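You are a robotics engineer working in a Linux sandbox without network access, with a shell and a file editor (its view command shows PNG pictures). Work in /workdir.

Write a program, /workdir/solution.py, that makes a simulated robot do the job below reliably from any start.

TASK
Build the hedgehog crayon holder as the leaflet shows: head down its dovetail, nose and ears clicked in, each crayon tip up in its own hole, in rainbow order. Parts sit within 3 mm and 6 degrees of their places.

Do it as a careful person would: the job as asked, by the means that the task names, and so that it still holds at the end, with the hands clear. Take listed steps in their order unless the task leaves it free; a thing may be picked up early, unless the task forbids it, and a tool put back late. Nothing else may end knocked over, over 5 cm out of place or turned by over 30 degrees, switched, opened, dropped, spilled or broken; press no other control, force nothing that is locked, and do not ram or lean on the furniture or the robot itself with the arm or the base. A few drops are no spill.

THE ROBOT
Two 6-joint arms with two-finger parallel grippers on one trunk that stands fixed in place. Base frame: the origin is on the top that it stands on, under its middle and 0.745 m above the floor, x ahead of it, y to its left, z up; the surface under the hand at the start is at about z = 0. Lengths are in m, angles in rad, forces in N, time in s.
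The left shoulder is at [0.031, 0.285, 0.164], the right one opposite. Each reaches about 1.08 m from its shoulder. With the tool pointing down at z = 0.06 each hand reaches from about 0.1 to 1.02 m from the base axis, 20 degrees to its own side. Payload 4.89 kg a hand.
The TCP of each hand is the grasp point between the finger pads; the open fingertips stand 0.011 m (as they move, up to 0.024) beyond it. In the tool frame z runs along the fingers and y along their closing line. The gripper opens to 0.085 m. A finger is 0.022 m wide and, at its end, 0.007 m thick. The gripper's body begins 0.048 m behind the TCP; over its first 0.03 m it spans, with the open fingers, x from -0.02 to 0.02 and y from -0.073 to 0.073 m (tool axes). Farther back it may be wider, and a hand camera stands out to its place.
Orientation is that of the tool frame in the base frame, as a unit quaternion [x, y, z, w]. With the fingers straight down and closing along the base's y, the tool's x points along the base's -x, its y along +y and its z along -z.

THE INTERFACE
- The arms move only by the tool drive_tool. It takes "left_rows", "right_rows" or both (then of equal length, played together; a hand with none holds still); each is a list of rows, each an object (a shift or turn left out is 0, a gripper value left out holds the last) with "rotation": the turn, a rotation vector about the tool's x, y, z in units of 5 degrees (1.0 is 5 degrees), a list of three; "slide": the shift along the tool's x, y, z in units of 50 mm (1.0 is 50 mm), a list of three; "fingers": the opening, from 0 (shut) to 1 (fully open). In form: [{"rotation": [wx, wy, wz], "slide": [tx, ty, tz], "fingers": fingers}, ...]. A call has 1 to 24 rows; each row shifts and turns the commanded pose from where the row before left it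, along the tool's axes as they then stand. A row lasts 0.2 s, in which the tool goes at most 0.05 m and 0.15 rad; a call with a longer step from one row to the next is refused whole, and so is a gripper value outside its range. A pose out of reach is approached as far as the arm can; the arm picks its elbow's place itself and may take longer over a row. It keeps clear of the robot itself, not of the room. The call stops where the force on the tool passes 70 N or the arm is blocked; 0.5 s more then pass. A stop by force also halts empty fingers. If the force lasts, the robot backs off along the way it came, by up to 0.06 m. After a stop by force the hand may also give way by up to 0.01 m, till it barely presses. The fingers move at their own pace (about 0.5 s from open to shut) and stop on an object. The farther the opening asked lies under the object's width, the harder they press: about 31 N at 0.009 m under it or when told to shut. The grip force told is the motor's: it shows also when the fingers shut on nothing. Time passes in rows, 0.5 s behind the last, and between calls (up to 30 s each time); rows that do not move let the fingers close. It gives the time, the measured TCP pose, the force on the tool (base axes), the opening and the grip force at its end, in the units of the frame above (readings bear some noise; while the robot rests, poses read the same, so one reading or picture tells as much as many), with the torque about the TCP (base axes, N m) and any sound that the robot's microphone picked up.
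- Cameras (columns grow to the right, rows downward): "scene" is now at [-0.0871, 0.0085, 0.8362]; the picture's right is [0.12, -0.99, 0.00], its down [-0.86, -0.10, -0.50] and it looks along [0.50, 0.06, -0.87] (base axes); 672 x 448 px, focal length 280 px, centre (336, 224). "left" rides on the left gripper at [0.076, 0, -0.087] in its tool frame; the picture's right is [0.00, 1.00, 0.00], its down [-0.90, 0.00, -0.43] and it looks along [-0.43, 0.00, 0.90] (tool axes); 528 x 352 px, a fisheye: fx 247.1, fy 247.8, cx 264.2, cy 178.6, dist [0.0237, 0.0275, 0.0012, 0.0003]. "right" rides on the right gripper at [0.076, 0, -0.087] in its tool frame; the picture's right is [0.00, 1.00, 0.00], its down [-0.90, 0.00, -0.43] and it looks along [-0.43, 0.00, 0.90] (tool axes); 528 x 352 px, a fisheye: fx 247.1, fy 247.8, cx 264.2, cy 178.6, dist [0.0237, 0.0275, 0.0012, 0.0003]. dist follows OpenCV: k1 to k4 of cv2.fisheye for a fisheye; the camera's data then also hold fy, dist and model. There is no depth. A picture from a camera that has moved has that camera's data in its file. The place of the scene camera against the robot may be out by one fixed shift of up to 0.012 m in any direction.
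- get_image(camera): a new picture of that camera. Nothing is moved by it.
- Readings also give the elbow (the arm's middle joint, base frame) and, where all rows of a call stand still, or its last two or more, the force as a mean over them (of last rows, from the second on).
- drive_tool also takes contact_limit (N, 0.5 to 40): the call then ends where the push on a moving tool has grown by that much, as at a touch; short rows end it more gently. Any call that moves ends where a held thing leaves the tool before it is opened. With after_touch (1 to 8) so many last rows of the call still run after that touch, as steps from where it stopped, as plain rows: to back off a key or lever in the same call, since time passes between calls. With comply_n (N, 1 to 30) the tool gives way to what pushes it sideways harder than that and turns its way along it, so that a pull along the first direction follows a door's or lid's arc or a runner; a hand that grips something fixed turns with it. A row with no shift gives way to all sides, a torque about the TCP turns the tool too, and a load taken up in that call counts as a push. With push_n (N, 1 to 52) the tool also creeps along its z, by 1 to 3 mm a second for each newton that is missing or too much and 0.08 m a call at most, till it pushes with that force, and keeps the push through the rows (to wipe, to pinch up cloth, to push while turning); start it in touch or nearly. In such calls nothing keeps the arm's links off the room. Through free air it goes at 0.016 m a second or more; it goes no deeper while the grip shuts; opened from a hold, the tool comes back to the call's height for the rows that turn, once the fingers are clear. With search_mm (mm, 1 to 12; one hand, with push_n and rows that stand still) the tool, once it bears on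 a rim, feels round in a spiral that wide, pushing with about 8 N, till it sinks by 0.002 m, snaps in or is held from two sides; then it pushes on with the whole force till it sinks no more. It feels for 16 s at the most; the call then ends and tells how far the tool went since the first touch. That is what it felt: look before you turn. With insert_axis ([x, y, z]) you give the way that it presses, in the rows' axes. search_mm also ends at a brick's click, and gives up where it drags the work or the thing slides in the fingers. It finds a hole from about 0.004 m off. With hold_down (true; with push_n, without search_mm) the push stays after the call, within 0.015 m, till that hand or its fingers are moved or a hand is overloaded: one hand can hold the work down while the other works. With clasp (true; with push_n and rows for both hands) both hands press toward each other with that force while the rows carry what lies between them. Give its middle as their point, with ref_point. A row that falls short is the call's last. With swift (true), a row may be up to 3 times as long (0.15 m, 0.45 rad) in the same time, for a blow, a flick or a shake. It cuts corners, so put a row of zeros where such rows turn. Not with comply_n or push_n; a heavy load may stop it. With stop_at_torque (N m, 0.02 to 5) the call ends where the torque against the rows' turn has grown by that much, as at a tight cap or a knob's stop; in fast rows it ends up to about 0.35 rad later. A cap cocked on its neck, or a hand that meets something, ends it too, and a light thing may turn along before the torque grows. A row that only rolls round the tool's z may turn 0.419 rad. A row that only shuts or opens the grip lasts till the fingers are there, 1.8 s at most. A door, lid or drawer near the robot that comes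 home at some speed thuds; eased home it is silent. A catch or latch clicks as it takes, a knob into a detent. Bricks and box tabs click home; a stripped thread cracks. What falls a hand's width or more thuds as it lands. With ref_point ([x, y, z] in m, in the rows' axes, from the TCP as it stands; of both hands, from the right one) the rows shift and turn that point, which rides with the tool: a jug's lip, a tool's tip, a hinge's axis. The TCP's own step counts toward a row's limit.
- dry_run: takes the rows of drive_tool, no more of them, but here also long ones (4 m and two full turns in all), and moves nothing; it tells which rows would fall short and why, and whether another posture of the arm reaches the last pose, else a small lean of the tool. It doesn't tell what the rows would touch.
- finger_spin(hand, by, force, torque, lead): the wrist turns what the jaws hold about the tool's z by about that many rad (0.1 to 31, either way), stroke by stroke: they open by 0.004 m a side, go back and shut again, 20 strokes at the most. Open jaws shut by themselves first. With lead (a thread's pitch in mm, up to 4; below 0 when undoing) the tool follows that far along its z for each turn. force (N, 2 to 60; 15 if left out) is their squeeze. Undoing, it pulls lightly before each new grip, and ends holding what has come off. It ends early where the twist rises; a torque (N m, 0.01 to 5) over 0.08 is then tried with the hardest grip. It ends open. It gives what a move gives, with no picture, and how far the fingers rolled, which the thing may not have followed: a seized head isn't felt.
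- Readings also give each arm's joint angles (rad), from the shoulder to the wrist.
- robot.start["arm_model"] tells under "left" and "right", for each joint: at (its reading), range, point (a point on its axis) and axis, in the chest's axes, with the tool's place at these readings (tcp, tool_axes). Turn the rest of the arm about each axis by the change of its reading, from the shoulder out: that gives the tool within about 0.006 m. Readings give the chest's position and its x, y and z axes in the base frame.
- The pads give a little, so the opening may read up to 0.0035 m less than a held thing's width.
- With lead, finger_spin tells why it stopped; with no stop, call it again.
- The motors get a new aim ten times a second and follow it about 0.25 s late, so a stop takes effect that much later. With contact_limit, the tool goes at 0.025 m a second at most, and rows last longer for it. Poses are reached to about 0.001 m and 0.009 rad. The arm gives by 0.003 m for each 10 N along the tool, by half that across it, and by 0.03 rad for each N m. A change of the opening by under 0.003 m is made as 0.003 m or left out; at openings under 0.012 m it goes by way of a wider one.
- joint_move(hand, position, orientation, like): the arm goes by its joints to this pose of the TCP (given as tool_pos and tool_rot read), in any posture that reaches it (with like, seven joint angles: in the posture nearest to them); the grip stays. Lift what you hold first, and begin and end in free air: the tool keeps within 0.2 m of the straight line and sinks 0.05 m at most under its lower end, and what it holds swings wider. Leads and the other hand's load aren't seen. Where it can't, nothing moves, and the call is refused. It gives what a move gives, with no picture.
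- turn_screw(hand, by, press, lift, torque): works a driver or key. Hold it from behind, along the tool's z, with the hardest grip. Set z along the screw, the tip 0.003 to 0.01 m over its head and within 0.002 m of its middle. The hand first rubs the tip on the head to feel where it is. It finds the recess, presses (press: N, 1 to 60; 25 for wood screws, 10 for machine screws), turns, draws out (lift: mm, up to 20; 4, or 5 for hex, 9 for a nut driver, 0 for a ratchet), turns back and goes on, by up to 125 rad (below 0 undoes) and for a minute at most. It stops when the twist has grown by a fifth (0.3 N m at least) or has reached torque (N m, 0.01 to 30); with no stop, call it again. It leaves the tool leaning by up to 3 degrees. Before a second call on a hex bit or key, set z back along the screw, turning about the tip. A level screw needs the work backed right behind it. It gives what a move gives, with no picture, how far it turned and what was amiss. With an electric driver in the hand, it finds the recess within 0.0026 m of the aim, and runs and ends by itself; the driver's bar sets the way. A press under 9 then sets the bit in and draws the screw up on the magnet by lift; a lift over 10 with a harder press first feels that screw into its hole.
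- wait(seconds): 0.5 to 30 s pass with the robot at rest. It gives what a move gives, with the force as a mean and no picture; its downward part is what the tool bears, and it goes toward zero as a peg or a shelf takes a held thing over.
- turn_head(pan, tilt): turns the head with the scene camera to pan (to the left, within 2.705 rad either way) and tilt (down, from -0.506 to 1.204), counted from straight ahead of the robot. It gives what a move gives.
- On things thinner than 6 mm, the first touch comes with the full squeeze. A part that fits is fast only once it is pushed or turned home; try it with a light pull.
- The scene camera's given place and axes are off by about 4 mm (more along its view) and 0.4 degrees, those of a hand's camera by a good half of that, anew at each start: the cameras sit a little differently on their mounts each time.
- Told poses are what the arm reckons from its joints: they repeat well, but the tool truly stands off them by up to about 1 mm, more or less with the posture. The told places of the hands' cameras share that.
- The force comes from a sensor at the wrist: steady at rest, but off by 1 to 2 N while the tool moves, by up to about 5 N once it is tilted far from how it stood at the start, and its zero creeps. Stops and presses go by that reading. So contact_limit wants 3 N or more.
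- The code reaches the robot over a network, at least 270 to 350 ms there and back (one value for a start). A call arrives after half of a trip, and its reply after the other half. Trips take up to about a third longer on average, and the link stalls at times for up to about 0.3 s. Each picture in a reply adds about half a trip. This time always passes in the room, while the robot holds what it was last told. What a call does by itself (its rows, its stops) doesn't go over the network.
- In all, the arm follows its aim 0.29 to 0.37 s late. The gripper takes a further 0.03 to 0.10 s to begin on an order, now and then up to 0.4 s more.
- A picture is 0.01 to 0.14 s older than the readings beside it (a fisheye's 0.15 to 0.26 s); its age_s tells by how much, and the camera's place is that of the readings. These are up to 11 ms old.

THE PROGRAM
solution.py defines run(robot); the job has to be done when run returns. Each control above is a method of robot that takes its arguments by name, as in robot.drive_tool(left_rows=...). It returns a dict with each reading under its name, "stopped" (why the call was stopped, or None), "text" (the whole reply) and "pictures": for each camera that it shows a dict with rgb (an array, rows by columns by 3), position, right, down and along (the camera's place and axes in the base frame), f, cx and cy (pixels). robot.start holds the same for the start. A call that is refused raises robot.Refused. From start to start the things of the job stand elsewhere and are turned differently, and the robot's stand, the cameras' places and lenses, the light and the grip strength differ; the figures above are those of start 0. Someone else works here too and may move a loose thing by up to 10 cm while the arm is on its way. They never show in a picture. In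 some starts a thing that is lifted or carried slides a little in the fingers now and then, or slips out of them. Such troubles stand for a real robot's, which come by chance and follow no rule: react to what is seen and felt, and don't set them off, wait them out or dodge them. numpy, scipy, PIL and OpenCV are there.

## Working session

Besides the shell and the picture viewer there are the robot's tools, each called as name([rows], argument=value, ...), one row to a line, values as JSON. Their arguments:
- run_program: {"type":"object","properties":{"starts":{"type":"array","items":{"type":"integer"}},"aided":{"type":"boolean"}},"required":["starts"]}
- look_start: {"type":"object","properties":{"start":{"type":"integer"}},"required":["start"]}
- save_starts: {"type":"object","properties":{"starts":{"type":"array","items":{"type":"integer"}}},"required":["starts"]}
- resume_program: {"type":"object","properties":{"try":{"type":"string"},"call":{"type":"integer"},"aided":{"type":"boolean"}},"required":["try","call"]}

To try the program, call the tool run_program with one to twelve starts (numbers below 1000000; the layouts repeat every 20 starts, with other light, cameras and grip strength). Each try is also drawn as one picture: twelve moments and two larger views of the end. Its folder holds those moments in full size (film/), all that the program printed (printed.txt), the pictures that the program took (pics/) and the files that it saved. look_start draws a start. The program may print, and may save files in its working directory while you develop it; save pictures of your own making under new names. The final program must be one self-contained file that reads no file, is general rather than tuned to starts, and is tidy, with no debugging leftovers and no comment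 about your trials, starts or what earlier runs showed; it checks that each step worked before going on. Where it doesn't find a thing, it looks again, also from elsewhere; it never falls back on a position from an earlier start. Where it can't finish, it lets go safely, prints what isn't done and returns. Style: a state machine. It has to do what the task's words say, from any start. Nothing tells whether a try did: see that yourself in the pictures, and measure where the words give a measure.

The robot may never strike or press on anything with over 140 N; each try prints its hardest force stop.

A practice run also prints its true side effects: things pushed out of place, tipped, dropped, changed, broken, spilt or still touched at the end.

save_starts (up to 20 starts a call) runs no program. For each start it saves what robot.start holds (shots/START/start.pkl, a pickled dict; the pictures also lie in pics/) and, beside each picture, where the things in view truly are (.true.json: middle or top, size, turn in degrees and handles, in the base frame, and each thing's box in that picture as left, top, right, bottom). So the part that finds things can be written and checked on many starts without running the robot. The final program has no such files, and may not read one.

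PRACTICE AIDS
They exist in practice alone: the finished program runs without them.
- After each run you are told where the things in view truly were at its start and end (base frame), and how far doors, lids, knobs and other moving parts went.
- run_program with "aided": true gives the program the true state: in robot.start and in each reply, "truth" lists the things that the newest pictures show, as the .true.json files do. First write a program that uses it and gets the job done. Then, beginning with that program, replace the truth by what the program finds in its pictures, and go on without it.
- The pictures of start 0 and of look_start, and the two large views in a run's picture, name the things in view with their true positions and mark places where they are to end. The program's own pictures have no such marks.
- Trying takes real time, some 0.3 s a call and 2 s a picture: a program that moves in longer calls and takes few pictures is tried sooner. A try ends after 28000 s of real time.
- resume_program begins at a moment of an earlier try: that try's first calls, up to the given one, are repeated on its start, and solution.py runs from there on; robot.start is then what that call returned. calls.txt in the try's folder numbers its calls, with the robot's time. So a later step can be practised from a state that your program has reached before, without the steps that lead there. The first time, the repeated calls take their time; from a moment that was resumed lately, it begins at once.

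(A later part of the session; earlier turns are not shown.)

```bash
cd /workdir && cat src/20_view.py src/40_arm.py
```

```text
# ---------------------------------------------------------------- the gripper's shape

WRIST_TO_TCP = 0.242
FINGER_HALF = 11 * MM
FULL_OPENING = 85 * MM


def fingertip(width):
    """How far the fingertips stand beyond the TCP at this opening."""
    return math.sqrt(57.5 ** 2 - (width / MM / 2 - 5.6) ** 2) * MM - 33 * MM


def gripper_boxes(width):
    """Rows of (low corner, high corner, room wanted) for the half of the hand at y > 0."""
    w, tip = width / MM / 2, fingertip(width) / MM
    return np.array([
        (-11, w, tip - 19, 11, w + 7.5, tip, 0),
        (-11, w, tip - 38, 11, w + 13, tip - 19, 1),
        (-14, w, tip - 58, 14, w + 32, tip - 38, 2),
        (-20, 0, -100, 20, max(62, w + 31), -44, 4),
        (-42, 0, -150, 42, 42, -65, 6),
        (0, 0, -135, 100, 25, -72, 8)]) * MM


# ---------------------------------------------------------------- pictures

class View:
    """A picture from a hand camera; `mount` corrects the camera's told place."""

    def __init__(self, picture, mount, tool, width):
        self.image = picture["rgb"].astype(np.float32)
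        u, _, vt = np.linalg.svd(np.array([picture[k] for k in ("right", "down", "along")]).T)
        self.told = frame(u @ vt, picture["position"])
        self.focal = np.array([picture["f"], picture["fy"]])
        self.centre = np.array([picture["cx"], picture["cy"]])
        self.lens = np.r_[np.asarray(picture["dist"], float)[::-1], 1.0]
        self.tool = tool
        self.remount(mount)
        self.free = self.outside_of_hand(width)

    def remount(self, mount):
        self.pose = self.told @ shift(*mount[:3]) @ turn(*mount[3:])
        self.eye = self.pose[:3, 3]

    def project(self, points):
        local = (np.asarray(points) - self.eye) @ self.pose[:3, :3]
        radius = np.hypot(local[..., 0], local[..., 1]) + 1e-12
        off_axis = np.minimum(np.arctan2(radius, local[..., 2]), 1.6)
        bent = off_axis * np.polyval(self.lens, off_axis ** 2)
        return local[..., :2] * (bent / radius)[..., None] * self.focal + self.centre

    def colours(self, pixels):
        pixels = np.asarray(pixels, np.float32)
        return cv2.remap(self.image, pixels.reshape(len(pixels), -1, 2), None, cv2.INTER_CUBIC,
                         borderMode=cv2.BORDER_REPLICATE).reshape(*pixels.shape[:-1], 3)

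    def outside_of_hand(self, width):
        free = np.zeros(self.image.shape[:2], np.uint8)
        cv2.circle(free, tuple(self.centre.astype(int).tolist()), 278, 1, -1)
        for box in gripper_boxes(width)[:4]:
            for side in (1, -1):
                corners = block(*(np.linspace(a, b, 4) for a, b in zip(box[:3], box[3:6])))
                self.paint(free, carry(self.tool, corners * (1, side, 1)), 0)
        return cv2.erode(free, np.ones((3, 3), np.uint8), iterations=2,
                         borderType=cv2.BORDER_CONSTANT, borderValue=0)

    def paint(self, mask, points, value):
        cv2.fillConvexPoly(mask, cv2.convexHull(np.round(self.project(points)).astype(np.int32)), value)

    def mask(self, hiding=()):
        """Where neither the hand nor one of these things is in the way."""
        free = np.ones_like(self.free)
        for thing in hiding:
            for lump in thing.shape.lumps:
                self.paint(free, carry(thing.pose, lump), 0)
        return cv2.erode(free, np.ones((3, 3), np.uint8)) & self.free


def inside(mask, pixels):
    column = np.clip(np.round(pixels[..., 0]).astype(int), 0, mask.shape[1] - 1)
    row = np.clip(np.round(pixels[..., 1]).astype(int), 0, mask.shape[0] - 1)
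    return mask[row, column] > 0


# ---------------------------------------------------------------- the arms

class Trouble(Exception):
    """A step went wrong in a way that a fresh look and another try may mend."""


class Thing:
    """A shape with its believed pose; `pose` is None while it is not found."""

    def __init__(self, name, shape, pose=None):
        self.name, self.shape, self.pose = name, shape, pose


class Room:
    """What a hand must keep clear of: the given things, the board and the table."""

    def __init__(self, things, board):
        skins = [carry(t.pose, t.shape.skin) for t in things if t.pose is not None]
        self.points = np.concatenate(skins + [np.full((1, 3), 9.0)])
        self.tree = cKDTree(self.points)
        self.board = board

    def floor(self, points):
        if self.board is None:
            return np.full(np.shape(points)[:-1], BOARD_TOP)
        local = carry(inverse(self.board), points)[..., :2]
        return BOARD_TOP * np.all(np.abs(local) < BOARD_HALF + 2 * MM, axis=-1)

    def distance(self, points):
        return float(self.tree.query(points, distance_upper_bound=0.12)[0].min())

    def around_hand(self, tool, width):
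        """The hand's least spare room towards things, and towards the floor."""
        boxes = gripper_boxes(width)
        near = self.points[self.tree.query_ball_point(carry(tool, (0.02, 0, -0.06)), 0.16)]
        local = carry(inverse(tool), near)
        local[:, 1] = np.abs(local[:, 1])
        beyond = np.maximum(boxes[:, None, :3] - local, local - boxes[:, None, 3:6])
        spare = np.linalg.norm(np.maximum(beyond, 0), axis=-1) + np.minimum(beyond.max(axis=-1), 0)
        corners = carry(tool, [block((b[0], b[3]), (-b[4], b[4]), (b[2], b[5])) for b in boxes])
        height = corners[..., 2] - self.floor(corners) - boxes[:, 6:]
        return float((spare - boxes[:, 6:]).min(initial=0.1)), float(height.min())


class Arm:
    """One arm with its hand and camera."""

    LINK_ROOM = 0.06
    ROLL_LIMIT = 2.98

    def __init__(self, robot, name):
        self.robot, self.name = robot, name
        self.reply = robot.start
        self.aim = self.pose
        self.mount = np.zeros(6)
        self.load = None
        self.grasp = None
        model = robot.start["arm_model"][name]
        joints = np.array(model["point"]) + robot.start["chest position"]
        self.base = joints[0]
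        self.shoulder_offset, self.forearm_offset, self.wrist_offset = (
            (joints[i] - self.base) @ unit(model["axis"][1]) for i in (1, 4, 5))
        self.upper_arm, self.forearm = 0.425, 0.392
        self.side = math.copysign(1.0, self.base[1])

    def read(self, key):
        return self.reply[f"{self.name}_{key}"]

    @property
    def pose(self):
        return frame(Rotation.from_quat(self.read("tool_rot")).as_matrix(), self.read("tool_pos"))

    @property
    def width(self):
        return min(self.read("width"), FULL_OPENING)

    # -- kinematics

    def wrist(self, position, along):
        """The wrist's centre, the axis of the elbow and the axis of the fifth joint."""
        centre = position - WRIST_TO_TCP * along
        out = centre - self.base
        bearing = heading(out) - math.asin(np.clip(self.wrist_offset / np.hypot(*out[:2]), -1, 1))
        hinge = np.array([-math.sin(bearing), math.cos(bearing), 0.0])
        return centre, hinge, unit(np.cross(along, hinge))

    def roll(self, tool):
        fifth = self.wrist(tool[:3, 3], tool[:3, 2])[2]
        return math.atan2(fifth @ tool[:3, 1], -fifth @ tool[:3, 0])

    def rolled(self, position, along, roll):
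        fifth = self.wrist(position, along)[2]
        x = np.cross(along, fifth) * -math.sin(roll) - fifth * math.cos(roll)
        return frame(np.c_[x, np.cross(along, x), along], position)

    def links(self, tool):
        """Points along the forearm and the wrist, or None if the pose is out of reach."""
        centre, hinge, fifth = self.wrist(tool[:3, 3], tool[:3, 2])
        knee = centre - 0.1 * fifth
        end = knee + (self.forearm_offset - self.wrist_offset) * hinge
        start = self.base + self.forearm_offset * hinge
        outward = np.cross(hinge, UP)
        reach = np.linalg.norm(end - start)
        if (not 0.22 < reach < 0.79 or (end - start) @ outward < 0.12
                or (centre - start) @ outward < 0.19 or abs(self.roll(tool)) > self.ROLL_LIMIT):
            return None
        lift = math.acos((reach ** 2 + self.upper_arm ** 2 - self.forearm ** 2)
                         / (2 * reach * self.upper_arm))
        elbow = start + self.upper_arm * carry(turn(*(-lift * hinge)), unit(end - start))
        chain = [(elbow, end), (end - 0.02 * unit(knee - end), knee),
                 (knee - 0.015 * fifth, centre + 0.015 * fifth),
                 (centre - 0.025 * tool[:3, 2], centre + 0.08 * tool[:3, 2])]
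        return np.concatenate([np.linspace(a, b, 8) for a, b in chain])

    def fits(self, tool, room):
        """Whether the arm reaches this pose with its links clear."""
        links = self.links(tool)
        return (links is not None and links[:, 2].min() > self.LINK_ROOM + BOARD_TOP
                and room.distance(links) > self.LINK_ROOM)

    def spare(self, tool, room, width):
        """The least spare room of the hand and its load on the way through the air."""
        spare = min(room.around_hand(tool, width))
        if self.load:
            skin = carry(tool @ self.grasp, self.load.shape.skin)
            spare = min(spare, room.distance(skin), skin[:, 2].min() - BOARD_TOP)
        return spare

    def line(self, start, goal):
        """Poses from start to goal that never wind the wrist through its stop."""
        ends = [np.r_[t[:3, 3], swing(-t[:3, 2]), self.roll(t)] for t in (start, goal)]
        change = ends[1] - ends[0]
        count = math.ceil(max(gap(start, goal) / 0.02, np.linalg.norm(change[3:]) / 0.1, 1))
        return [self.rolled(x[:3], -turn(*x[3:6])[:3, 2], x[6])
                for x in np.linspace(ends[0], ends[1], count + 1)[1:]]

    def route(self, goal, room, width, margin):
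        """The lowest way up, across and down that keeps the margin, or None."""
        start = self.aim
        least = [min(margin, self.spare(t, room, width) - 1.5 * MM) for t in (start, goal)]
        for height in np.arange(max(start[2, 3], goal[2, 3]), 0.45, 0.015):
            over = [shift(z=height - t[2, 3]) @ t for t in (start, goal)]
            across = self.line(*over)
            if all(self.spare(t, room, width) >= margin and self.fits(t, room) for t in across):
                up, down = self.line(start, over[0]), self.line(over[1], goal)
                if all(self.spare(t, room, width) >= limit
                       for leg, limit in zip((up, down), least) for t in leg):
                    return [up, across, down]
        return None

    # -- motion

    def drive(self, rows, **options):
        """Plays rows; tells whether they ended at a touch."""
        for first in range(0, len(rows), 24):
            self.reply = self.robot.drive_tool(**{f"{self.name}_rows": rows[first:first + 24]}, **options)
            stopped = self.reply["stopped"]
            if stopped:
                self.aim = self.pose
                if "as was asked" in stopped:
                    return True
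                raise Trouble(f"the {self.name} hand was stopped: {stopped}")
        return False

    def follow(self, poses, step=0.04, rest=1, opening=None, **options):
        """Moves through the poses, one row or more for each."""
        rows = []
        for pose in poses:
            change = inverse(self.aim) @ pose
            twist = rotation_vector(change)
            count = math.ceil(max(gap(self.aim, pose) / step, np.linalg.norm(twist) / 0.14, 1e-6))
            for i in range(count):
                slide = turn(*(-twist * i / count))[:3, :3] @ change[:3, 3] / count
                rows.append({"rotation": (twist / count / (5 * DEG)).tolist(),
                             "slide": (slide / (50 * MM)).tolist()})
            self.aim = pose
        if opening is not None:
            rows[0]["fingers"] = opening / FULL_OPENING
        if self.drive(rows + [{}] * rest, **options):
            return True
        if gap(self.aim, self.pose) > 6 * MM:
            self.aim = self.pose
            raise Trouble(f"the {self.name} hand fell short of its aim")
        return False

    def trust_readings(self, share=0.5):
        """Draws the reckoned aim towards the measured pose of the free hand."""
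        error = inverse(self.aim) @ self.pose
        self.aim = self.aim @ shift(*(share * error[:3, 3])) @ turn(*(share * rotation_vector(error)))

    def travel(self, goal, room, opening=None, margin=0.02):
        """Goes to the goal through free air."""
        width = max(self.width, opening or 0)
        legs = self.route(goal, room, width, margin)
        if legs is None:
            raise Trouble(f"the {self.name} hand finds no free way")
        poses = [pose for leg in legs for pose in leg]
        self.follow(poses, rest=2, opening=opening)
        self.trust_readings()

    def set_opening(self, width):
        self.drive([{"fingers": width / FULL_OPENING}])

    def picture(self):
        picture = self.robot.get_image(camera=self.name)["pictures"][self.name]
        return View(picture, self.mount, self.pose, self.width)


HAND_DOWN = turn(y=math.pi)
CAMERA = np.array([0.076, 0.0, -0.087])


def hand(yaw, pitch=0.0):
    """A hand pointing down, leaning back towards `yaw`, with its camera on the other side."""
    return turn(z=yaw) @ turn(y=pitch) @ HAND_DOWN


def camera_at(eye, yaw, pitch):
    attitude = hand(yaw, pitch)
    return shift(*(eye - carry(attitude, CAMERA))) @ attitude
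```

```bash
cd /workdir && cat dev/collect.py dev/sh.py dev/shapefit.py dev/mont.py; ls start0 start0/pics; ls shots 2>/dev/null | head -30
```

```text
import pickle
class Log:
    def __init__(s,robot): s.r=robot; s.start=robot.start; s.log=[]; s.tag=None; s.state=robot.start
    def drive_tool(s,**k):
        s.state=r=s.r.drive_tool(**k)
        for l in r['text'].split('\n'):
            if not l.startswith(('time','left_','right_','chest','head pan','left joints','right joints')): print('  >>',s.tag,l)
        return r
    def get_image(s,camera):
        r=s.r.get_image(camera=camera); s.log.append(dict(tag=s.tag,hand=camera,pic=r['pictures'][camera],truth=r.get('truth'),state={k:v for k,v in s.state.items() if k not in('pictures','truth','text')})); return r
def run(robot):
    robot=Log(robot)
    try: collect(robot)
    finally: pickle.dump(robot.log,open('log.pkl','wb'))
def collect(robot):
    L,R=Arm(robot,'left'),Arm(robot,'right')
    room=Room([],None)
    def park(a): a.travel(shift(.40,a.side*.52,.32)@hand(0),room)
    for a in (L,R):
        a.follow([shift(z=max(0,.36-a.aim[2,3]))@a.aim]); park(a)
    robot.tag='survey'
    for a in (R,L):
        for x,y in ((.44,.33),(.44,.11),(.27,.11),(.27,.33)):
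            a.travel(camera_at(np.array([x,a.side*y,.33]),0,15*DEG),room); a.picture()
        park(a)
    T={}
    for e in [robot.start]+robot.log:
        for t in e['truth']: T[(t['name'],tuple(np.round(t['centre'],2)))]=t
    T=list(T.values()); get=lambda k:[t for t in T if k in t['name']]
    c=np.array(get('pink')[0]['centre']); board=shift(c[0]-.065,c[1]+.156,.009)
    things=[Thing('racks',RACKS,board)]
    b=get('body')[0]; body=shift(*b['centre'][:2],.009)@turn(z=(b['yaw']+180)*DEG)@shift(.0705); things.append(Thing('body',BODY,body))
    h=get('head')[0]; head=shift(*h['centre'][:2],.009)@turn(z=(h['yaw']+180)*DEG)@shift(-.028); things.append(Thing('head',HEAD,head))
    things+=[Thing('c',CRAYON,shift(*t['centre'][:2],.009)) for t in get('crayon')]
    things.append(Thing('leaflet',LEAFLET,shift(board[0,3]+.19,board[1,3],0)))
    room=Room(things,board)
    def look(a,target,yaw,pitch,dist,off=8):
        best=None
        for d in (dist,dist+.02,dist+.04,dist+.07):
            for dy in (0,.4,-.4,.8,-.8):
                ray=carry(hand(yaw+dy,pitch),(-math.sin((25.5-off)*DEG),0,math.cos((25.5-off)*DEG)))
                t=camera_at(target-d*ray,yaw+dy,pitch)
                if a.fits(t,room) and a.spare(t,room,.085)>.02:
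                    a.travel(t,room); a.picture(); return
        print('no look',robot.tag)
    for a in (R,L):
        robot.tag='body'
        for yaw,pitch in ((0,-8),(90,20),(-90,20),(-150*a.side*-1,5),(40*a.side,30)):
            look(a,carry(body,(-.07,0,.05)),yaw*DEG,pitch*DEG,.16)
        if a is R:
            robot.tag='crayons'
            look(a,carry(board,(.015,-.225,.04)),0,-10*DEG,.2); look(a,carry(board,(.015,-.225,.04)),-90*DEG,15*DEG,.2)
            park(a)
    robot.tag='head'
    for yaw in (0,90): look(L,carry(head,(.025,0,.035)),yaw*DEG,17*DEG,.15)
    for t in get(' ear')+get('nose'):
        robot.tag=('peg',t['name'],t['centre'])
        for yaw,pitch in ((0,17),(-70,-8),(60,0)): look(L,np.array(t['centre']),yaw*DEG,pitch*DEG,.14)
    park(L)
import sys,pickle,glob;sys.path.insert(0,'/workdir/dev')
from mont import *
run=sys.argv[1]; idx=eval(sys.argv[2]); cols=int(sys.argv[3]); crop=eval(sys.argv[4]); sc=float(sys.argv[5])
L=pickle.load(open(f'/workdir/runs/{run}/log.pkl','rb'))
if idx is None: idx=range(len(L))
mont([Image.fromarray(L[i]['pic']['rgb']).crop(crop) for i in idx],cols,'/workdir/v/a.png',sc)
print([(i,L[i]['tag'],L[i]['hand'][0]) for i in idx])
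exec(open('/workdir/src/10_math.py').read())
import pickle
from PIL import Image
import sys; sys.path.insert(0,'/workdir/dev')
from mont import mont
from geo import Cam
np.set_printoptions(suppress=True,linewidth=170)
CAL=np.r_[-0.66e-3,1.49e-3,-3.17e-3,np.radians([-0.3,0.45,-0.12])]
def load(run,idx):
    L=pickle.load(open(f'/workdir/runs/{run}/log.pkl','rb'))
    out=[Cam(L[i][2]['pictures'][L[i][1]],CAL) for i in idx]
    for c in out: c.img=c.rgb.astype(np.float32)
    return out
def outline(c,lumps,T,step=2.0):
    eye=carry(inverse(T),c.p); allp=np.concatenate(lumps)
    z=unit(allp.mean(0)-eye); x=unit(np.cross(z,[.3,.5,.8])); B=np.array([x,np.cross(z,x),z])
    def flat(P): q=(P-eye)@B.T; return (q[:,:2]/q[:,2:]*250).astype(np.float32)
    hulls=[(cv2.convexHull(flat(P),returnPoints=False).ravel()) for P in lumps]
    out=[]
    for k,(P,h) in enumerate(zip(lumps,hulls)):
        i=np.r_[h,h[0]]; uv=flat(P[i]); l=np.r_[0,np.cumsum(np.linalg.norm(np.diff(uv,axis=0),axis=1))]
        t=np.arange(step/2,l[-1],step); j=np.searchsorted(l,t)-1; f=((t-l[j])/(l[j+1]-l[j]))[:,None]
        X=P[i[j]]*(1-f)+P[i[j+1]]*f; q=flat(X); ok=np.ones(len(t),bool)
        for m,(Q,g) in enumerate(zip(lumps,hulls)):
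            if m!=k: o=flat(Q[g]); ok&=np.array([cv2.pointPolygonTest(o,(float(a),float(b)),True)<-1 for a,b in q])
        u=c.proj(carry(T,X)); d=unit(c.proj(carry(T,X+1e-4*unit(P[i[j+1]]-P[i[j]])))-u)
        ok&=(u[:,0]>5)&(u[:,0]<520)&(u[:,1]>5)&(u[:,1]<np.where(abs(u[:,0]-264)<70,290,185))
        out.append((np.full(ok.sum(),k),i[j][ok],i[j+1][ok],f[ok],u[ok],np.c_[d[:,1],-d[:,0]][ok]))
    return out
def edges(c,uv,n,span):
    t=np.arange(-span-1,span+1.01,0.25); tang=np.c_[-n[:,1],n[:,0]]
    def S(u): u=u.astype(np.float32); return cv2.remap(c.img,u[...,0],u[...,1],cv2.INTER_CUBIC,borderMode=cv2.BORDER_REPLICATE)
    prof=sum(S(uv[:,None]+n[:,None]*t[:,None]+tang[:,None]*o) for o in (-.7,0,.7))/3
    g=np.linalg.norm(prof[:,6:]-prof[:,:-6],axis=-1); t=t[3:-3]
    i=np.clip(np.argmax(g*np.exp(-0.5*(t/span)**2),axis=1),1,len(t)-2); r=np.arange(len(i))
    for _ in range(3): i=np.clip(i+(g[r,i+1]>g[r,i])-1*(g[r,i-1]>g[r,i]),1,len(t)-2)
    a,b,cc=g[r,i-1],g[r,i],g[r,i+1]
    return t[i]+0.25*np.clip(0.5*(a-cc)/np.minimum(a-2*b+cc,-1e-6),-1,1),b
def shapefit(cams,model,x0,sig,spans=(6,4,3,2,2,1.5)):
    x=np.array(x0,float);x0=x.copy();sig=np.array(sig,float)
    for span in spans:
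        lumps,T=model(x); data=[]
        for c in cams:
            for k,a,b,f,u,n in outline(c,lumps,T):
                if len(u): off,g=edges(c,u,n,span); data.append((c,k[0],a,b,f,u+n*off[:,None],n,np.minimum(g/30,1)))
        def res(y):
            lumps,T=model(y); W=[carry(T,l) for l in lumps]
            return np.concatenate([w*np.sum((c.proj(W[k][a]*(1-f)+W[k][b]*f)-q)*n,1) for c,k,a,b,f,q,n,w in data]+[(y-x0)/sig])
        s=least_squares(res,x,loss='soft_l1',f_scale=span/6,x_scale=sig,max_nfev=8); x=s.x
    print(x.round(2),np.median(abs(s.fun)).round(2)); return x
def draw(cams,lumps,T,half,cols,sc):
    ims=[]
    for c in cams:
        m=c.proj(carry(T,np.concatenate(lumps).mean(0))).round().astype(int)
        im=np.array(Image.fromarray((255*(c.rgb/255)**.7).astype(np.uint8)).crop((m[0]-half,m[1]-half,m[0]+half,m[1]+half)).resize((2*half*sc,)*2,Image.BICUBIC))
        for o in outline(c,lumps,T):
            for u in o[4]: cv2.circle(im,tuple(np.round((u-m+half+.5)*sc-.5).astype(int).tolist()),1,(0,255,0),-1)
        ims.append(Image.fromarray(im))
    mont(ims,cols,'/workdir/v/a.png',1)
def body(x):
    X,Y,yaw,cx,a,b,h0,c=x
    th0=math.acos(cx/a); P=[]
    for t in np.linspace(th0,np.pi-.02,40):
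        s=np.sin(t); lo=math.asin(max(-1,-h0/(c*s))) if h0<c*s else -np.pi/2
        u=np.linspace(lo,np.pi-lo,40); P.append(np.c_[np.full(40,a*np.cos(t)-cx),b*s*np.cos(u),h0+c*s*np.sin(u)])
    return [np.concatenate(P)*MM],shift(X*MM,Y*MM,.009)@turn(z=yaw*DEG)
def section(x,w,top,ws,hs,ch): return [(x,s*y,z) for s in(1,-1) for y,z in((w-ch,0),(w,2*ch),(w,hs),(ws,top))]
def head(x):
    X,Y,yaw,back,w,ws,hs,front,mx,mw,mt,mws,mhs,sx,sw,st,sws,shs,ex,ew,et,tx,tw,t0,tt,tb,ch,top=x
    block=section(back,w,top,ws,hs,ch)+section(front,w,top,ws,hs,ch)
    muzzle=section(mx,mw,mt,mws,mhs,ch)
    snout=section(mx-5,sw,st,sws,shs,ch)+section(sx,sw,st,sws,shs,ch)+section(ex,ew,st-3,et,shs-2,ch)
    tenon=[(a,s*b,z) for a,b in((back,t0),(tx,tw)) for s in(1,-1) for z in(tb,tt)]
    return [np.array(l)*MM for l in(block+muzzle,snout,tenon)],shift(X*MM,Y*MM,.009)@turn(z=yaw*DEG)
def box(x):
    X,Y,yaw,l,w,h=x
    return [np.array(list(itertools.product((-l/2,l/2),(-w/2,w/2),(0,h))))*MM],shift(X*MM,Y*MM,.009)@turn(z=yaw*DEG)
if __name__=='__main__':
    cams=load('004_start0',range(14))+load('005_start0',[0,1,6,7,8,9,10,11,12,13])
    x=shapefit(cams,body,[365.1,42.3,90,52,89,55.5,14,44],[.3,2,1,5,5,5,5,5])
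    draw(cams[::2],*body(x),105,4,2)
    shapefit(load('005_start0',[0,1,3,4,5,12,13,14,15,16]),box,[315,195,90,115,21,12],[9,9,3,9,9,9],spans=(10,8,6,4,3,2,2))
import sys,pickle
from PIL import Image
def mont(ims,cols,path,scale=1):
    w,h=ims[0].size; w=int(w*scale);h=int(h*scale)
    rows=(len(ims)+cols-1)//cols
    W=Image.new('RGB',(cols*w,rows*h))
    for i,im in enumerate(ims): W.paste(im.resize((w,h),Image.BICUBIC),((i%cols)*w,(i//cols)*h))
    W.save(path)
start0:
pics

start0/pics:
000_left.json
000_left.png
000_right.json
000_right.png
000_scene.json
000_scene.png
0
1
10
11
12
13
14
15
16
17
18
19
2
3
4
5
6
7
8
9
```

View /workdir/start0/pics/000_scene.png

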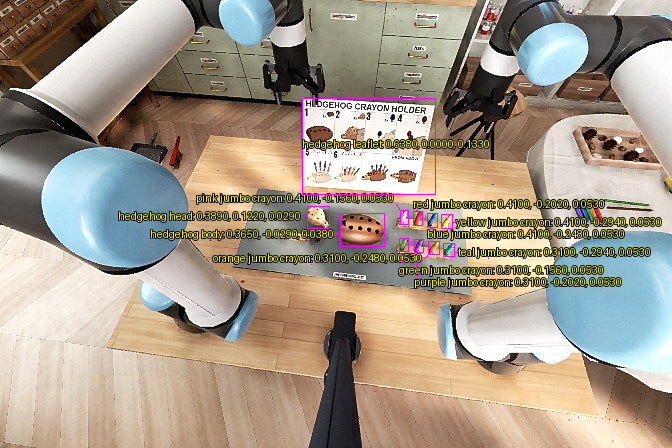

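```bash
cd /workdir && python dev/sh.py 014_start14 "[0,1,2,3,4,5,6,7]" 2 "(0,0,528,352)" 1.3 && cat tab.py | head -30; ls shots/0 shots/0/pics; head -c 1500 shots/0/pics/000_scene.true.json
```

```text
[(0, 'survey', 'r'), (1, 'survey', 'r'), (2, 'survey', 'r'), (3, 'survey', 'r'), (4, 'survey', 'l'), (5, 'survey', 'l'), (6, 'survey', 'l'), (7, 'survey', 'l')]
import json,pickle
for s in range(20):
    T={}
    for c in ('scene','left','right'):
        for t in json.load(open(f'shots/{s}/pics/000_{c}.true.json'))['things']:
            T[(t['name'],tuple(t['centre']))]=t
    d=pickle.load(open(f'shots/{s}/start.pkl','rb'))
    print('--',s,d['left_tool_pos'],d['right_tool_pos'],d['head pan, tilt'],d['pictures']['scene']['position'],d['pictures']['scene']['f'],d['pictures']['left']['f'])
    cr=[]
    for (n,c),t in sorted(T.items()):
        if 'crayon' in n: cr.append(f"{n.split()[0]}{c[:2]}" + (f" t{t['tilt']} z{c[2]}" if t['tilt'] or c[2]!=0.053 else ''))
        else: print('   ',n[9:],c,t['size'],t['yaw'],t['tilt'],t['foot_top_z'])
    print('   ',' '.join(cr))
shots/0:
pics
start.pkl

shots/0/pics:
000_left.json
000_left.png
000_left.true.json
000_right.json
000_right.png
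000_right.true.json
000_scene.json
000_scene.png
000_scene.true.json
{"time_s": 0.0, "things": [{"name": "hedgehog head", "centre": [0.389, 0.122, 0.029], "size": [0.076, 0.054, 0.04], "yaw": 57.0, "tilt": 0, "foot_top_z": [0.009, 0.049], "box": [307, 206, 329, 228]}, {"name": "red jumbo crayon", "centre": [0.41, -0.202, 0.053], "size": [0.014, 0.014, 0.088], "yaw": -90.0, "tilt": 0, "foot_top_z": [0.009, 0.097], "box": [413, 211, 422, 225]}, {"name": "orange jumbo crayon", "centre": [0.31, -0.248, 0.053], "size": [0.014, 0.014, 0.088], "yaw": -90.0, "tilt": 0, "foot_top_z": [0.009, 0.097], "box": [428, 241, 439, 254]}, {"name": "yellow jumbo crayon", "centre": [0.41, -0.294, 0.053], "size": [0.014, 0.014, 0.088], "yaw": -90.0, "tilt": 0, "foot_top_z": [0.009, 0.097], "box": [441, 214, 452, 228]}, {"name": "green jumbo crayon", "centre": [0.31, -0.156, 0.053], "size": [0.014, 0.014, 0.088], "yaw": -90.0, "tilt": 0, "foot_top_z": [0.009, 0.097], "box": [399, 238, 408, 251]}, {"name": "teal jumbo crayon", "centre": [0.31, -0.294, 0.053], "size": [0.014, 0.014, 0.088], "yaw": -90.0, "tilt": 0, "foot_top_z": [0.009, 0.097], "box": [443, 243, 454, 256]}, {"name": "blue jumbo crayon", "centre": [0.41, -0.248, 0.053], "size": [0.014, 0.014, 0.088], "yaw": -90.0, "tilt": 0, "foot_top_z": [0.009, 0.097], "box": [427, 213, 437, 227]}, {"name": "purple jumbo crayon", "centre": [0.31, -0.202, 0.053], "size": [0.014, 0.014, 0.088], "yaw": -90.0, "tilt": 0, "foot_top_z": [0.009, 0.097], "box": [414, 239, 423, 252]}, {"name": "pink jumbo crayon", "centre": [
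```

View /workdir/v/a.png

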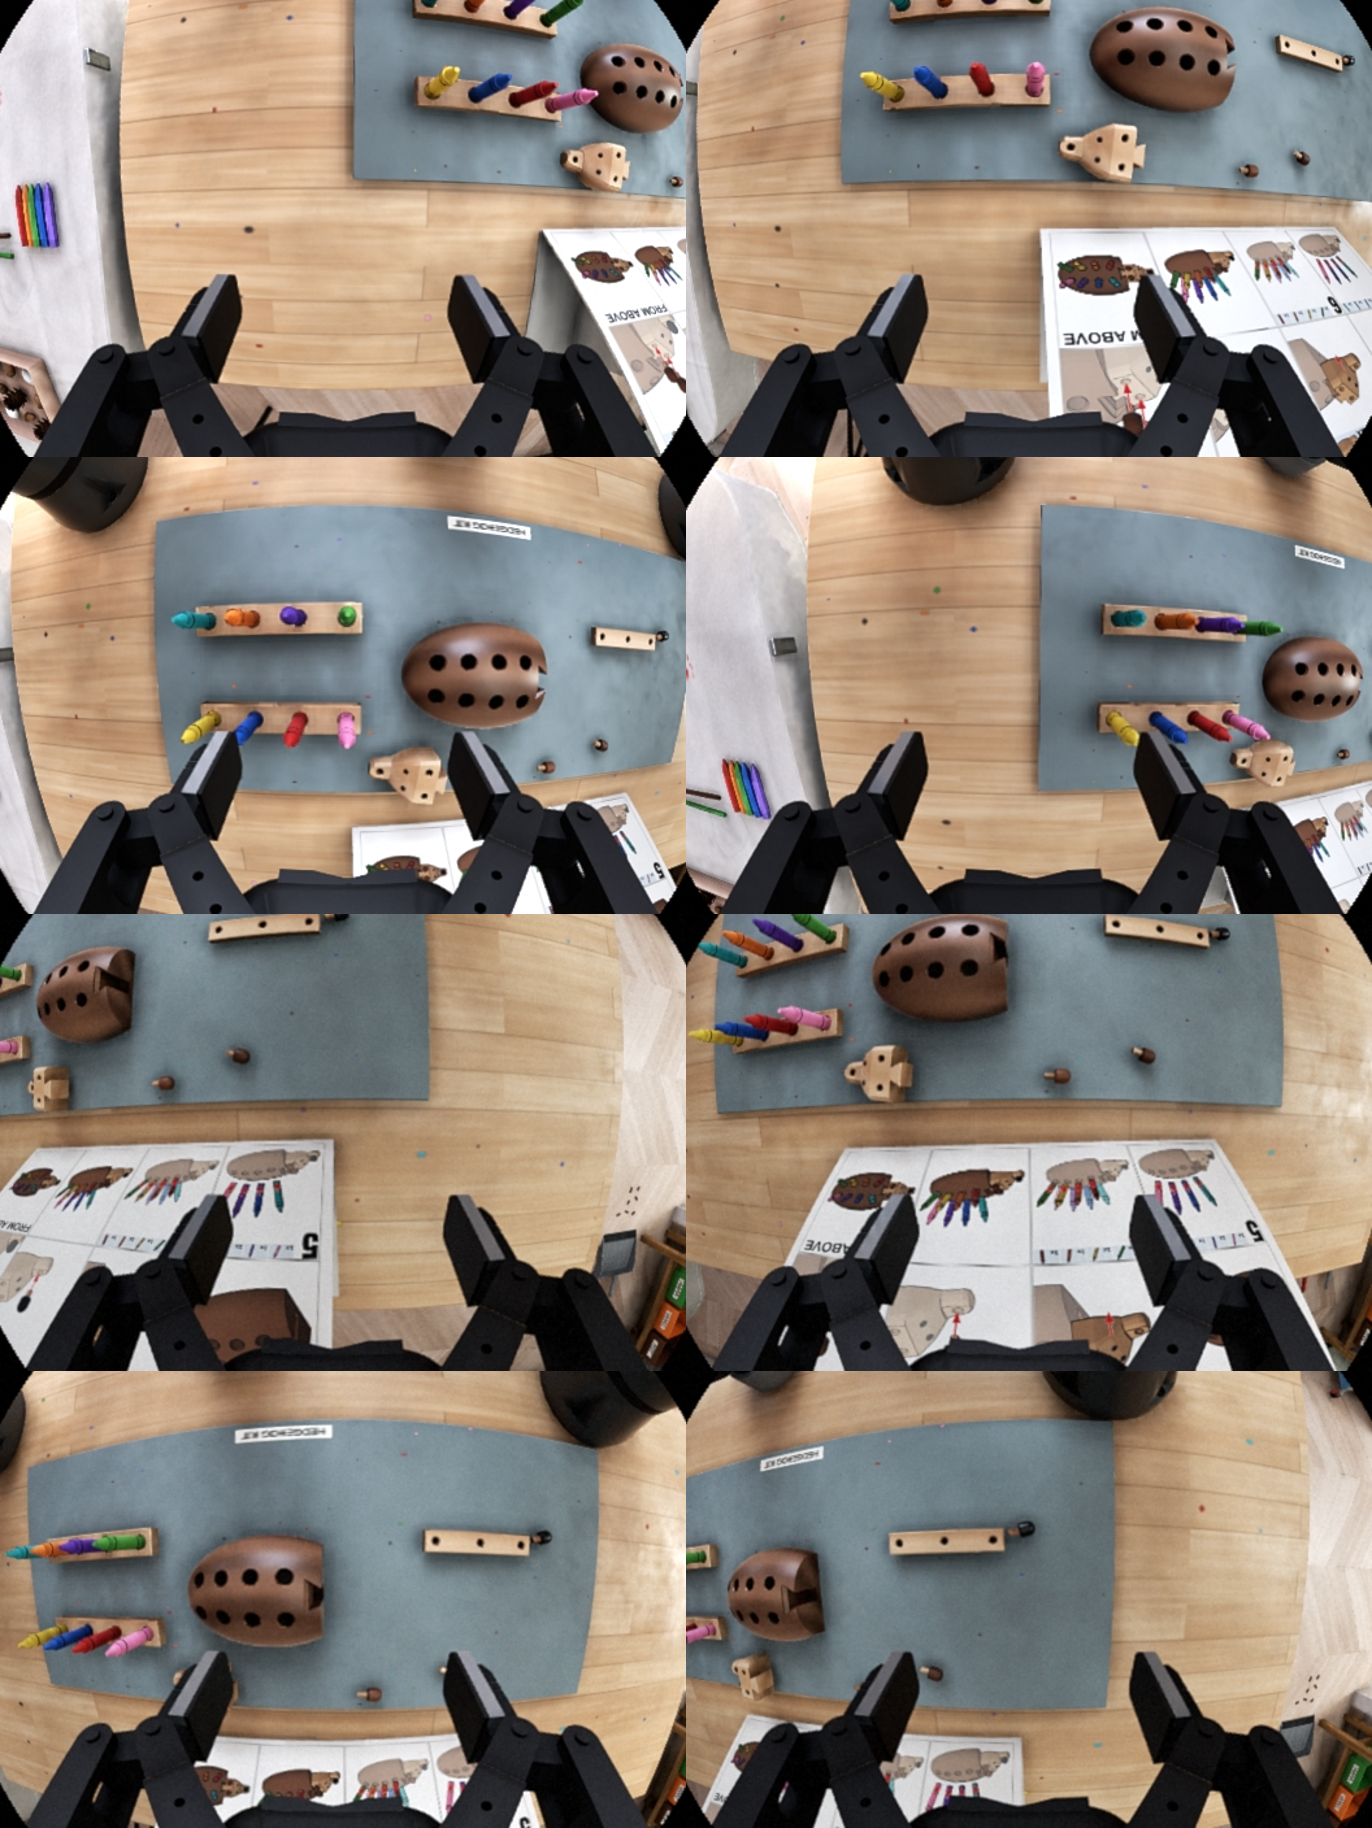

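```bash
cd /workdir && cat dev/ba1.py; cat dev/vis0.py | head -80; cat dev/leaf.py; python tab.py | grep -E "leaflet|ear|nose" | awk '{$1=$1};1' | cut -c1-110 | head -70
```

```text
from geo import *
from mont import *
np.set_printoptions(suppress=True,linewidth=160)
L=pickle.load(open('../runs/004_start0/log.pkl','rb'))
cams=[Cam(r['pictures'][c]) for n,c,r in L[:28]]
P=[[0.363+s*w,y,z] for s in (1,-1) for w,y,z in ((.0185,.010,.061),(.0185,-.0195,.063),(.018,-.049,.058),(.016,-.076,.048))]
P+=[[.385,.1425,.049],[.4075,.1283,.049],[.3774,.1228,.04],[.393,.1127,.04],[.372,.098,.026]]
P=np.array(P); rad=[.0075]*8+[.0033]*2+[.0025]*2+[.0033]
d=np.zeros(6)
for it in range(4):
    obs=[]
    for i,c in enumerate(cams):
        c.set(d)
        for j in (range(8) if i<14 else range(8,13)):
            uv=c.proj(P[j]); r=rad[j]*247/np.linalg.norm(P[j]-c.p)
            g=cv2.GaussianBlur(c.rgb[...,0].astype(np.float32),(0,0),r/2)
            w=int(r*0.8+3); x,y=np.round(uv).astype(int)
            sub=g[y-w:y+w+1,x-w:x+w+1]; yy,xx=np.unravel_index(sub.argmin(),sub.shape)
            u,pts=rim(c,(x-w+xx,y-w+yy),r*1.3+2.5)
            (ex,ey),(a,b),ang=cv2.fitEllipse(pts.astype(np.float32))
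            if min(a,b)/max(a,b)>0.55 and max(a,b)>1.3*r: obs.append((i,j,ex,ey,max(a,b)/247*np.linalg.norm(P[j]-c.p),pts))
    def res(x):
        for c in cams: c.set(x[:6])
        Q=x[6:].reshape(-1,3)
        return np.concatenate([cams[i].proj(Q[j])-(u,v) for i,j,u,v,_,_ in obs]+[x[:3]/0.004*.3])
    s=least_squares(res,np.r_[d,P.ravel()],loss='soft_l1',f_scale=0.4,x_scale=1e-3)
    d=s.x[:6];P=s.x[6:].reshape(-1,3)
    print(len(obs),np.sqrt(np.mean(s.fun**2)),(d[:3]*1000).round(2),np.degrees(d[3:]).round(2))
r=s.fun[:-3].reshape(-1,2)
for i in range(28):
    m=[k for k,o in enumerate(obs) if o[0]==i]; print(i,len(m),r[m].mean(0).round(2),r[m].std(0).round(2),end=' | ')
print()
for j in range(13): print(j,(P[j]*1000).round(2),np.round(1000*np.median([o[4] for o in obs if o[1]==j]),2))
cov=np.linalg.inv(s.jac.T@s.jac)*0.09; print(np.sqrt(np.diag(cov))[:9]*1000)
pickle.dump((d,P,obs),open('ba1.pkl','wb'))
import cv2
from scipy.optimize import least_squares
def unit(v):
    v=np.asarray(v,float); return v/np.linalg.norm(v,axis=-1,keepdims=True)
class View:
    def __init__(s,pic,d=np.zeros(6)):
        s.rgb=pic['rgb']; s.img=s.rgb.astype(np.float32)
        u,_,vt=np.linalg.svd(np.array([pic['right'],pic['down'],pic['along']]).T)
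        s.R0=u@vt; s.p0=np.array(pic['position'])
        s.f=np.array([pic['f'],pic.get('fy',pic['f'])]); s.c=np.array([pic['cx'],pic['cy']]); s.k=pic.get('dist')
        s.set(d)
    def set(s,d):
        s.p=s.p0+s.R0@d[:3]; s.R=s.R0@Rot.from_rotvec(d[3:6]).as_matrix(); return s
    def proj(s,P):
        q=(np.asarray(P)-s.p)@s.R
        if s.k is None: return q[...,:2]/q[...,2:]*s.f+s.c
        r=np.hypot(q[...,0],q[...,1])+1e-12; t=np.arctan2(r,q[...,2]); t2=t*t; k=s.k
        td=t*(1+t2*(k[0]+t2*(k[1]+t2*(k[2]+t2*k[3]))))
        return q[...,:2]*(td/r)[...,None]*s.f+s.c
    def sample(s,uv):
        uv=uv.astype(np.float32)
        return cv2.remap(s.img,uv[...,0],uv[...,1],cv2.INTER_CUBIC,borderMode=cv2.BORDER_REPLICATE)
def lathe(profile,n=32):
    a=np.arange(n)*2*np.pi/n
    return np.concatenate([np.c_[r*np.cos(a),r*np.sin(a),np.full(n,z)] for z,r in profile])*1e-3
KNOB=lathe([(0,6.7),(0.6,7.2),(5,7.2),(9.5,7.2),(12,6.5),(14,4.8),(15.2,2.6),(15.5,0.5)])
STEM=lathe([(-10.5,2.6),(-9.8,3.3),(0,3.3)])
def outline(view,pieces,R,p,gap=1.5):
    hulls=[];out=[]
    for P in pieces:
        uv=view.proj(P@R.T+p).astype(np.float32)
        i=cv2.convexHull(uv,returnPoints=False).ravel(); hulls.append((P[i],uv[i]))
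    for k,(P,uv) in enumerate(hulls):
        P=np.r_[P,P[:1]];uv=np.r_[uv,uv[:1]]
        e=np.diff(uv,axis=0); l=np.r_[0,np.cumsum(np.linalg.norm(e,axis=1))]
        t=np.arange(gap/2,l[-1],gap); j=np.searchsorted(l,t)-1; f=((t-l[j])/(l[j+1]-l[j]))[:,None]
        X=P[j]*(1-f)+P[j+1]*f; q=uv[j]*(1-f)+uv[j+1]*f; n=unit(np.c_[e[j,1],-e[j,0]])
        ok=np.ones(len(t),bool)
        for m,(_,o) in enumerate(hulls):
            if m!=k: ok&=np.array([cv2.pointPolygonTest(o,(float(a),float(b)),True)<-1.5 for a,b in q])
        out.append((X[ok],n[ok]))
    return np.concatenate([o[0] for o in out]),np.concatenate([o[1] for o in out])
def edges(view,uv,n,span):
    t=np.arange(-span-1,span+1.01,0.25)
    tang=np.c_[-n[:,1],n[:,0]]
    prof=sum(view.sample(uv[:,None]+n[:,None]*t[:,None]+tang[:,None]*o) for o in (-.7,0,.7))/3
    g=np.linalg.norm(prof[:,6:]-prof[:,:-6],axis=-1); t=t[3:-3]
    i=np.clip(np.argmax(g*np.exp(-0.5*(t/span)**2),axis=1),1,len(t)-2); r=np.arange(len(i))
    for _ in range(3): i=np.clip(i+(g[r,i+1]>g[r,i])-1*(g[r,i-1]>g[r,i]),1,len(t)-2)
    a,b,c=g[r,i-1],g[r,i],g[r,i+1]
    off=t[i]+0.25*np.clip(0.5*(a-c)/np.minimum(a-2*b+c,-1e-6),-1,1)
    return off,b
def fit(views,pieces,pose,x0,sigma,spans=(6,4,2.5,2)):
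    x=np.array(x0,float)
    for span in spans:
        R,p=pose(x); data=[]
        for v in views:
            X,n=outline(v,pieces,R,p); uv=v.proj(X@R.T+p); off,g=edges(v,uv,n,span)
            data.append((v,X,n,uv+n*off[:,None],np.minimum(g/30,1)))
        def res(y):
            R,p=pose(y)
            return np.concatenate([w*np.sum((v.proj(X@R.T+p)-q)*n,1) for v,X,n,q,w in data]+[(y-x0)/sigma*0.5])
        s=least_squares(res,x,loss='soft_l1',f_scale=span/6,x_scale=sigma); x=s.x
    return x,np.median(np.abs(s.fun))
def axis_frame(yaw,elev):
    return Rz(yaw)@Ry(np.pi/2-elev)
def peg_pose(x):
    R=axis_frame(x[3],x[4]); return R,x[:3]-R[:,2]*0.007
CAL=np.r_[-0.66e-3,1.49e-3,-3.17e-3,np.radians([-0.3,0.45,-0.12])]
from geo import *
from mont import *
L=pickle.load(open('../runs/003_start0/log.pkl','rb'))
d,_,_=pickle.load(open('ba1.pkl','rb'))
cams=[Cam(r['pictures'][c],d) for n,c,r in L]
def rect(c,o,ex,ey,W,H,s):
    u,v=np.meshgrid((np.arange(W)-W/2)*s,(np.arange(H)-H/2)*s)
    uv=c.proj(o+u[...,None]*ex+v[...,None]*ey).astype(np.float32)
    return cv2.remap(c.rgb,uv[...,0],uv[...,1],cv2.INTER_CUBIC)
a=np.radians(55)
ims=[]
for i,y in ((5,-0.15),(6,-0.05),(8,0.15)):
    im=rect(cams[i],np.array([0.585,y,0.07]),np.array([0.015,-1,0]),-np.array([np.cos(a),0,np.sin(a)]),660,660,0.00018)
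    ims.append(Image.fromarray(im))
mont(ims,3,'../v/a.png',1)
ear (0.313, 0.114, 0.016) [0.014, 0.014, 0.026] 139.0 90 [0.009, 0.024]
ear (0.48, 0.18, 0.016) [0.014, 0.014, 0.026] -58.0 90 [0.009, 0.024]
leaflet (0.638, 0.0, 0.133) [0.42, 0.193, 0.265] -89.0 0 [0.0, 0.265]
nose (0.305, 0.341, 0.016) [0.014, 0.014, 0.026] 93.0 90 [0.009, 0.024]
ear (0.325, 0.113, 0.016) [0.014, 0.014, 0.026] -155.0 90 [0.009, 0.024]
ear (0.447, 0.001, 0.016) [0.014, 0.014, 0.026] -110.0 90 [0.009, 0.024]
leaflet (0.585, 0.0, 0.133) [0.42, 0.193, 0.265] -90.0 0 [0.0, 0.265]
nose (0.255, 0.28, 0.016) [0.014, 0.014, 0.026] -171.0 90 [0.009, 0.024]
ear (0.306, 0.174, 0.016) [0.014, 0.014, 0.026] 14.0 90 [0.009, 0.024]
ear (0.312, 0.129, 0.016) [0.014, 0.014, 0.026] -70.0 90 [0.009, 0.024]
leaflet (0.593, 0.015, 0.133) [0.42, 0.193, 0.265] -89.0 0 [0.0, 0.265]
nose (0.293, 0.307, 0.016) [0.014, 0.014, 0.026] -21.0 90 [0.009, 0.024]
ear (0.313, 0.231, 0.016) [0.014, 0.014, 0.026] 33.0 90 [0.009, 0.024]
ear (0.359, 0.154, 0.016) [0.014, 0.014, 0.026] 160.0 90 [0.009, 0.024]
leaflet (0.594, -0.028, 0.133) [0.42, 0.193, 0.265] -89.0 0 [0.0, 0.265]
nose (0.308, 0.28, 0.016) [0.014, 0.014, 0.026] 13.0 90 [0.009, 0.024]
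ear (0.318, 0.181, 0.016) [0.014, 0.014, 0.026] -20.0 90 [0.009, 0.024]
ear (0.474, 0.135, 0.016) [0.014, 0.014, 0.026] -21.0 90 [0.009, 0.024]
leaflet (0.644, 0.073, 0.133) [0.42, 0.193, 0.265] -90.0 0 [0.0, 0.265]
nose (0.306, 0.402, 0.016) [0.014, 0.014, 0.026] -100.0 90 [0.009, 0.024]
ear (0.352, 0.316, 0.016) [0.014, 0.014, 0.026] 133.0 90 [0.009, 0.024]
ear (0.488, 0.314, 0.016) [0.014, 0.014, 0.026] 97.0 90 [0.009, 0.024]
leaflet (0.635, 0.128, 0.133) [0.42, 0.193, 0.265] -88.0 0 [0.0, 0.265]
nose (0.293, 0.177, 0.016) [0.014, 0.014, 0.026] -154.0 90 [0.009, 0.024]
ear (0.409, 0.065, 0.016) [0.014, 0.014, 0.026] 124.0 90 [0.009, 0.024]
ear (0.478, -0.001, 0.016) [0.014, 0.014, 0.026] -54.0 90 [0.009, 0.024]
leaflet (0.645, 0.087, 0.133) [0.42, 0.193, 0.265] -89.0 0 [0.0, 0.265]
nose (0.399, 0.272, 0.016) [0.014, 0.014, 0.026] 148.0 90 [0.009, 0.024]
ear (0.464, 0.124, 0.016) [0.014, 0.014, 0.026] -36.0 90 [0.009, 0.024]
ear (0.469, 0.038, 0.016) [0.014, 0.014, 0.026] -48.0 90 [0.009, 0.024]
leaflet (0.645, 0.058, 0.133) [0.42, 0.193, 0.265] -90.0 0 [0.0, 0.265]
nose (0.351, 0.335, 0.016) [0.014, 0.014, 0.026] -76.0 90 [0.009, 0.024]
ear (0.398, 0.163, 0.016) [0.014, 0.014, 0.026] 52.0 90 [0.009, 0.024]
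ear (0.448, 0.144, 0.016) [0.014, 0.014, 0.026] 166.0 90 [0.009, 0.024]
leaflet (0.592, 0.065, 0.133) [0.42, 0.193, 0.265] -91.0 0 [0.0, 0.265]
nose (0.316, 0.335, 0.016) [0.014, 0.014, 0.026] -138.0 90 [0.009, 0.024]
ear (0.448, 0.033, 0.016) [0.014, 0.014, 0.026] -63.0 90 [0.009, 0.024]
ear (0.535, 0.082, 0.011) [0.014, 0.014, 0.026] -107.0 130 [-0.005, 0.027]
leaflet (0.639, -0.03, 0.133) [0.42, 0.193, 0.265] -89.0 0 [0.0, 0.265]
nose (0.328, 0.314, 0.016) [0.014, 0.014, 0.026] 179.0 90 [0.009, 0.024]
ear (0.363, 0.061, 0.016) [0.014, 0.014, 0.026] -16.0 90 [0.009, 0.024]
ear (0.443, 0.098, 0.016) [0.014, 0.014, 0.026] 80.0 90 [0.009, 0.024]
leaflet (0.642, -0.093, 0.133) [0.42, 0.193, 0.265] -89.0 0 [0.0, 0.265]
nose (0.329, 0.193, 0.016) [0.014, 0.014, 0.026] 140.0 90 [0.009, 0.024]
ear (0.33, 0.13, 0.016) [0.014, 0.014, 0.026] -11.0 90 [0.009, 0.024]
ear (0.369, 0.186, 0.016) [0.014, 0.014, 0.026] -23.0 90 [0.009, 0.024]
leaflet (0.585, 0.072, 0.133) [0.42, 0.193, 0.265] -88.0 0 [0.0, 0.265]
nose (0.255, 0.119, 0.016) [0.014, 0.014, 0.026] 155.0 90 [0.009, 0.024]
ear (0.447, -0.024, 0.016) [0.014, 0.014, 0.026] -115.0 90 [0.009, 0.024]
ear (0.473, 0.006, 0.016) [0.014, 0.014, 0.026] 12.0 90 [0.009, 0.024]
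leaflet (0.635, 0.05, 0.133) [0.42, 0.193, 0.265] -90.0 0 [0.0, 0.265]
nose (0.295, 0.36, 0.016) [0.014, 0.014, 0.026] -134.0 90 [0.009, 0.024]
ear (0.387, 0.144, 0.016) [0.014, 0.014, 0.026] 159.0 90 [0.009, 0.024]
ear (0.483, 0.134, 0.016) [0.014, 0.014, 0.026] 90.0 90 [0.009, 0.024]
leaflet (0.644, -0.054, 0.133) [0.42, 0.193, 0.265] -90.0 0 [0.0, 0.265]
nose (0.351, 0.296, 0.016) [0.014, 0.014, 0.026] 14.0 90 [0.009, 0.024]
ear (0.403, 0.227, 0.016) [0.014, 0.014, 0.026] 67.0 90 [0.009, 0.024]
ear (0.427, 0.14, 0.016) [0.014, 0.014, 0.026] 86.0 90 [0.009, 0.024]
leaflet (0.591, 0.114, 0.133) [0.42, 0.193, 0.265] -89.0 0 [0.0, 0.265]
nose (0.256, 0.326, 0.016) [0.014, 0.014, 0.026] -75.0 90 [0.009, 0.024]
ear (0.411, 0.101, 0.016) [0.014, 0.014, 0.026] -138.0 90 [0.009, 0.024]
ear (0.417, 0.064, 0.016) [0.014, 0.014, 0.026] 169.0 90 [0.009, 0.024]
leaflet (0.64, -0.006, 0.133) [0.42, 0.193, 0.265] -91.0 0 [0.0, 0.265]
nose (0.368, 0.28, 0.016) [0.014, 0.014, 0.026] -92.0 90 [0.009, 0.024]
ear (0.327, 0.136, 0.016) [0.014, 0.014, 0.026] 91.0 90 [0.009, 0.024]
ear (0.352, 0.199, 0.016) [0.014, 0.014, 0.026] -175.0 90 [0.009, 0.024]
leaflet (0.586, 0.081, 0.133) [0.42, 0.193, 0.265] -91.0 0 [0.0, 0.265]
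nose (0.441, 0.292, 0.016) [0.014, 0.014, 0.026] -176.0 90 [0.009, 0.024]
ear (0.468, 0.113, 0.016) [0.014, 0.014, 0.026] 120.0 90 [0.009, 0.024]
ear (0.523, 0.159, 0.007) [0.014, 0.014, 0.026] -24.0 90 [0.0, 0.015]
```

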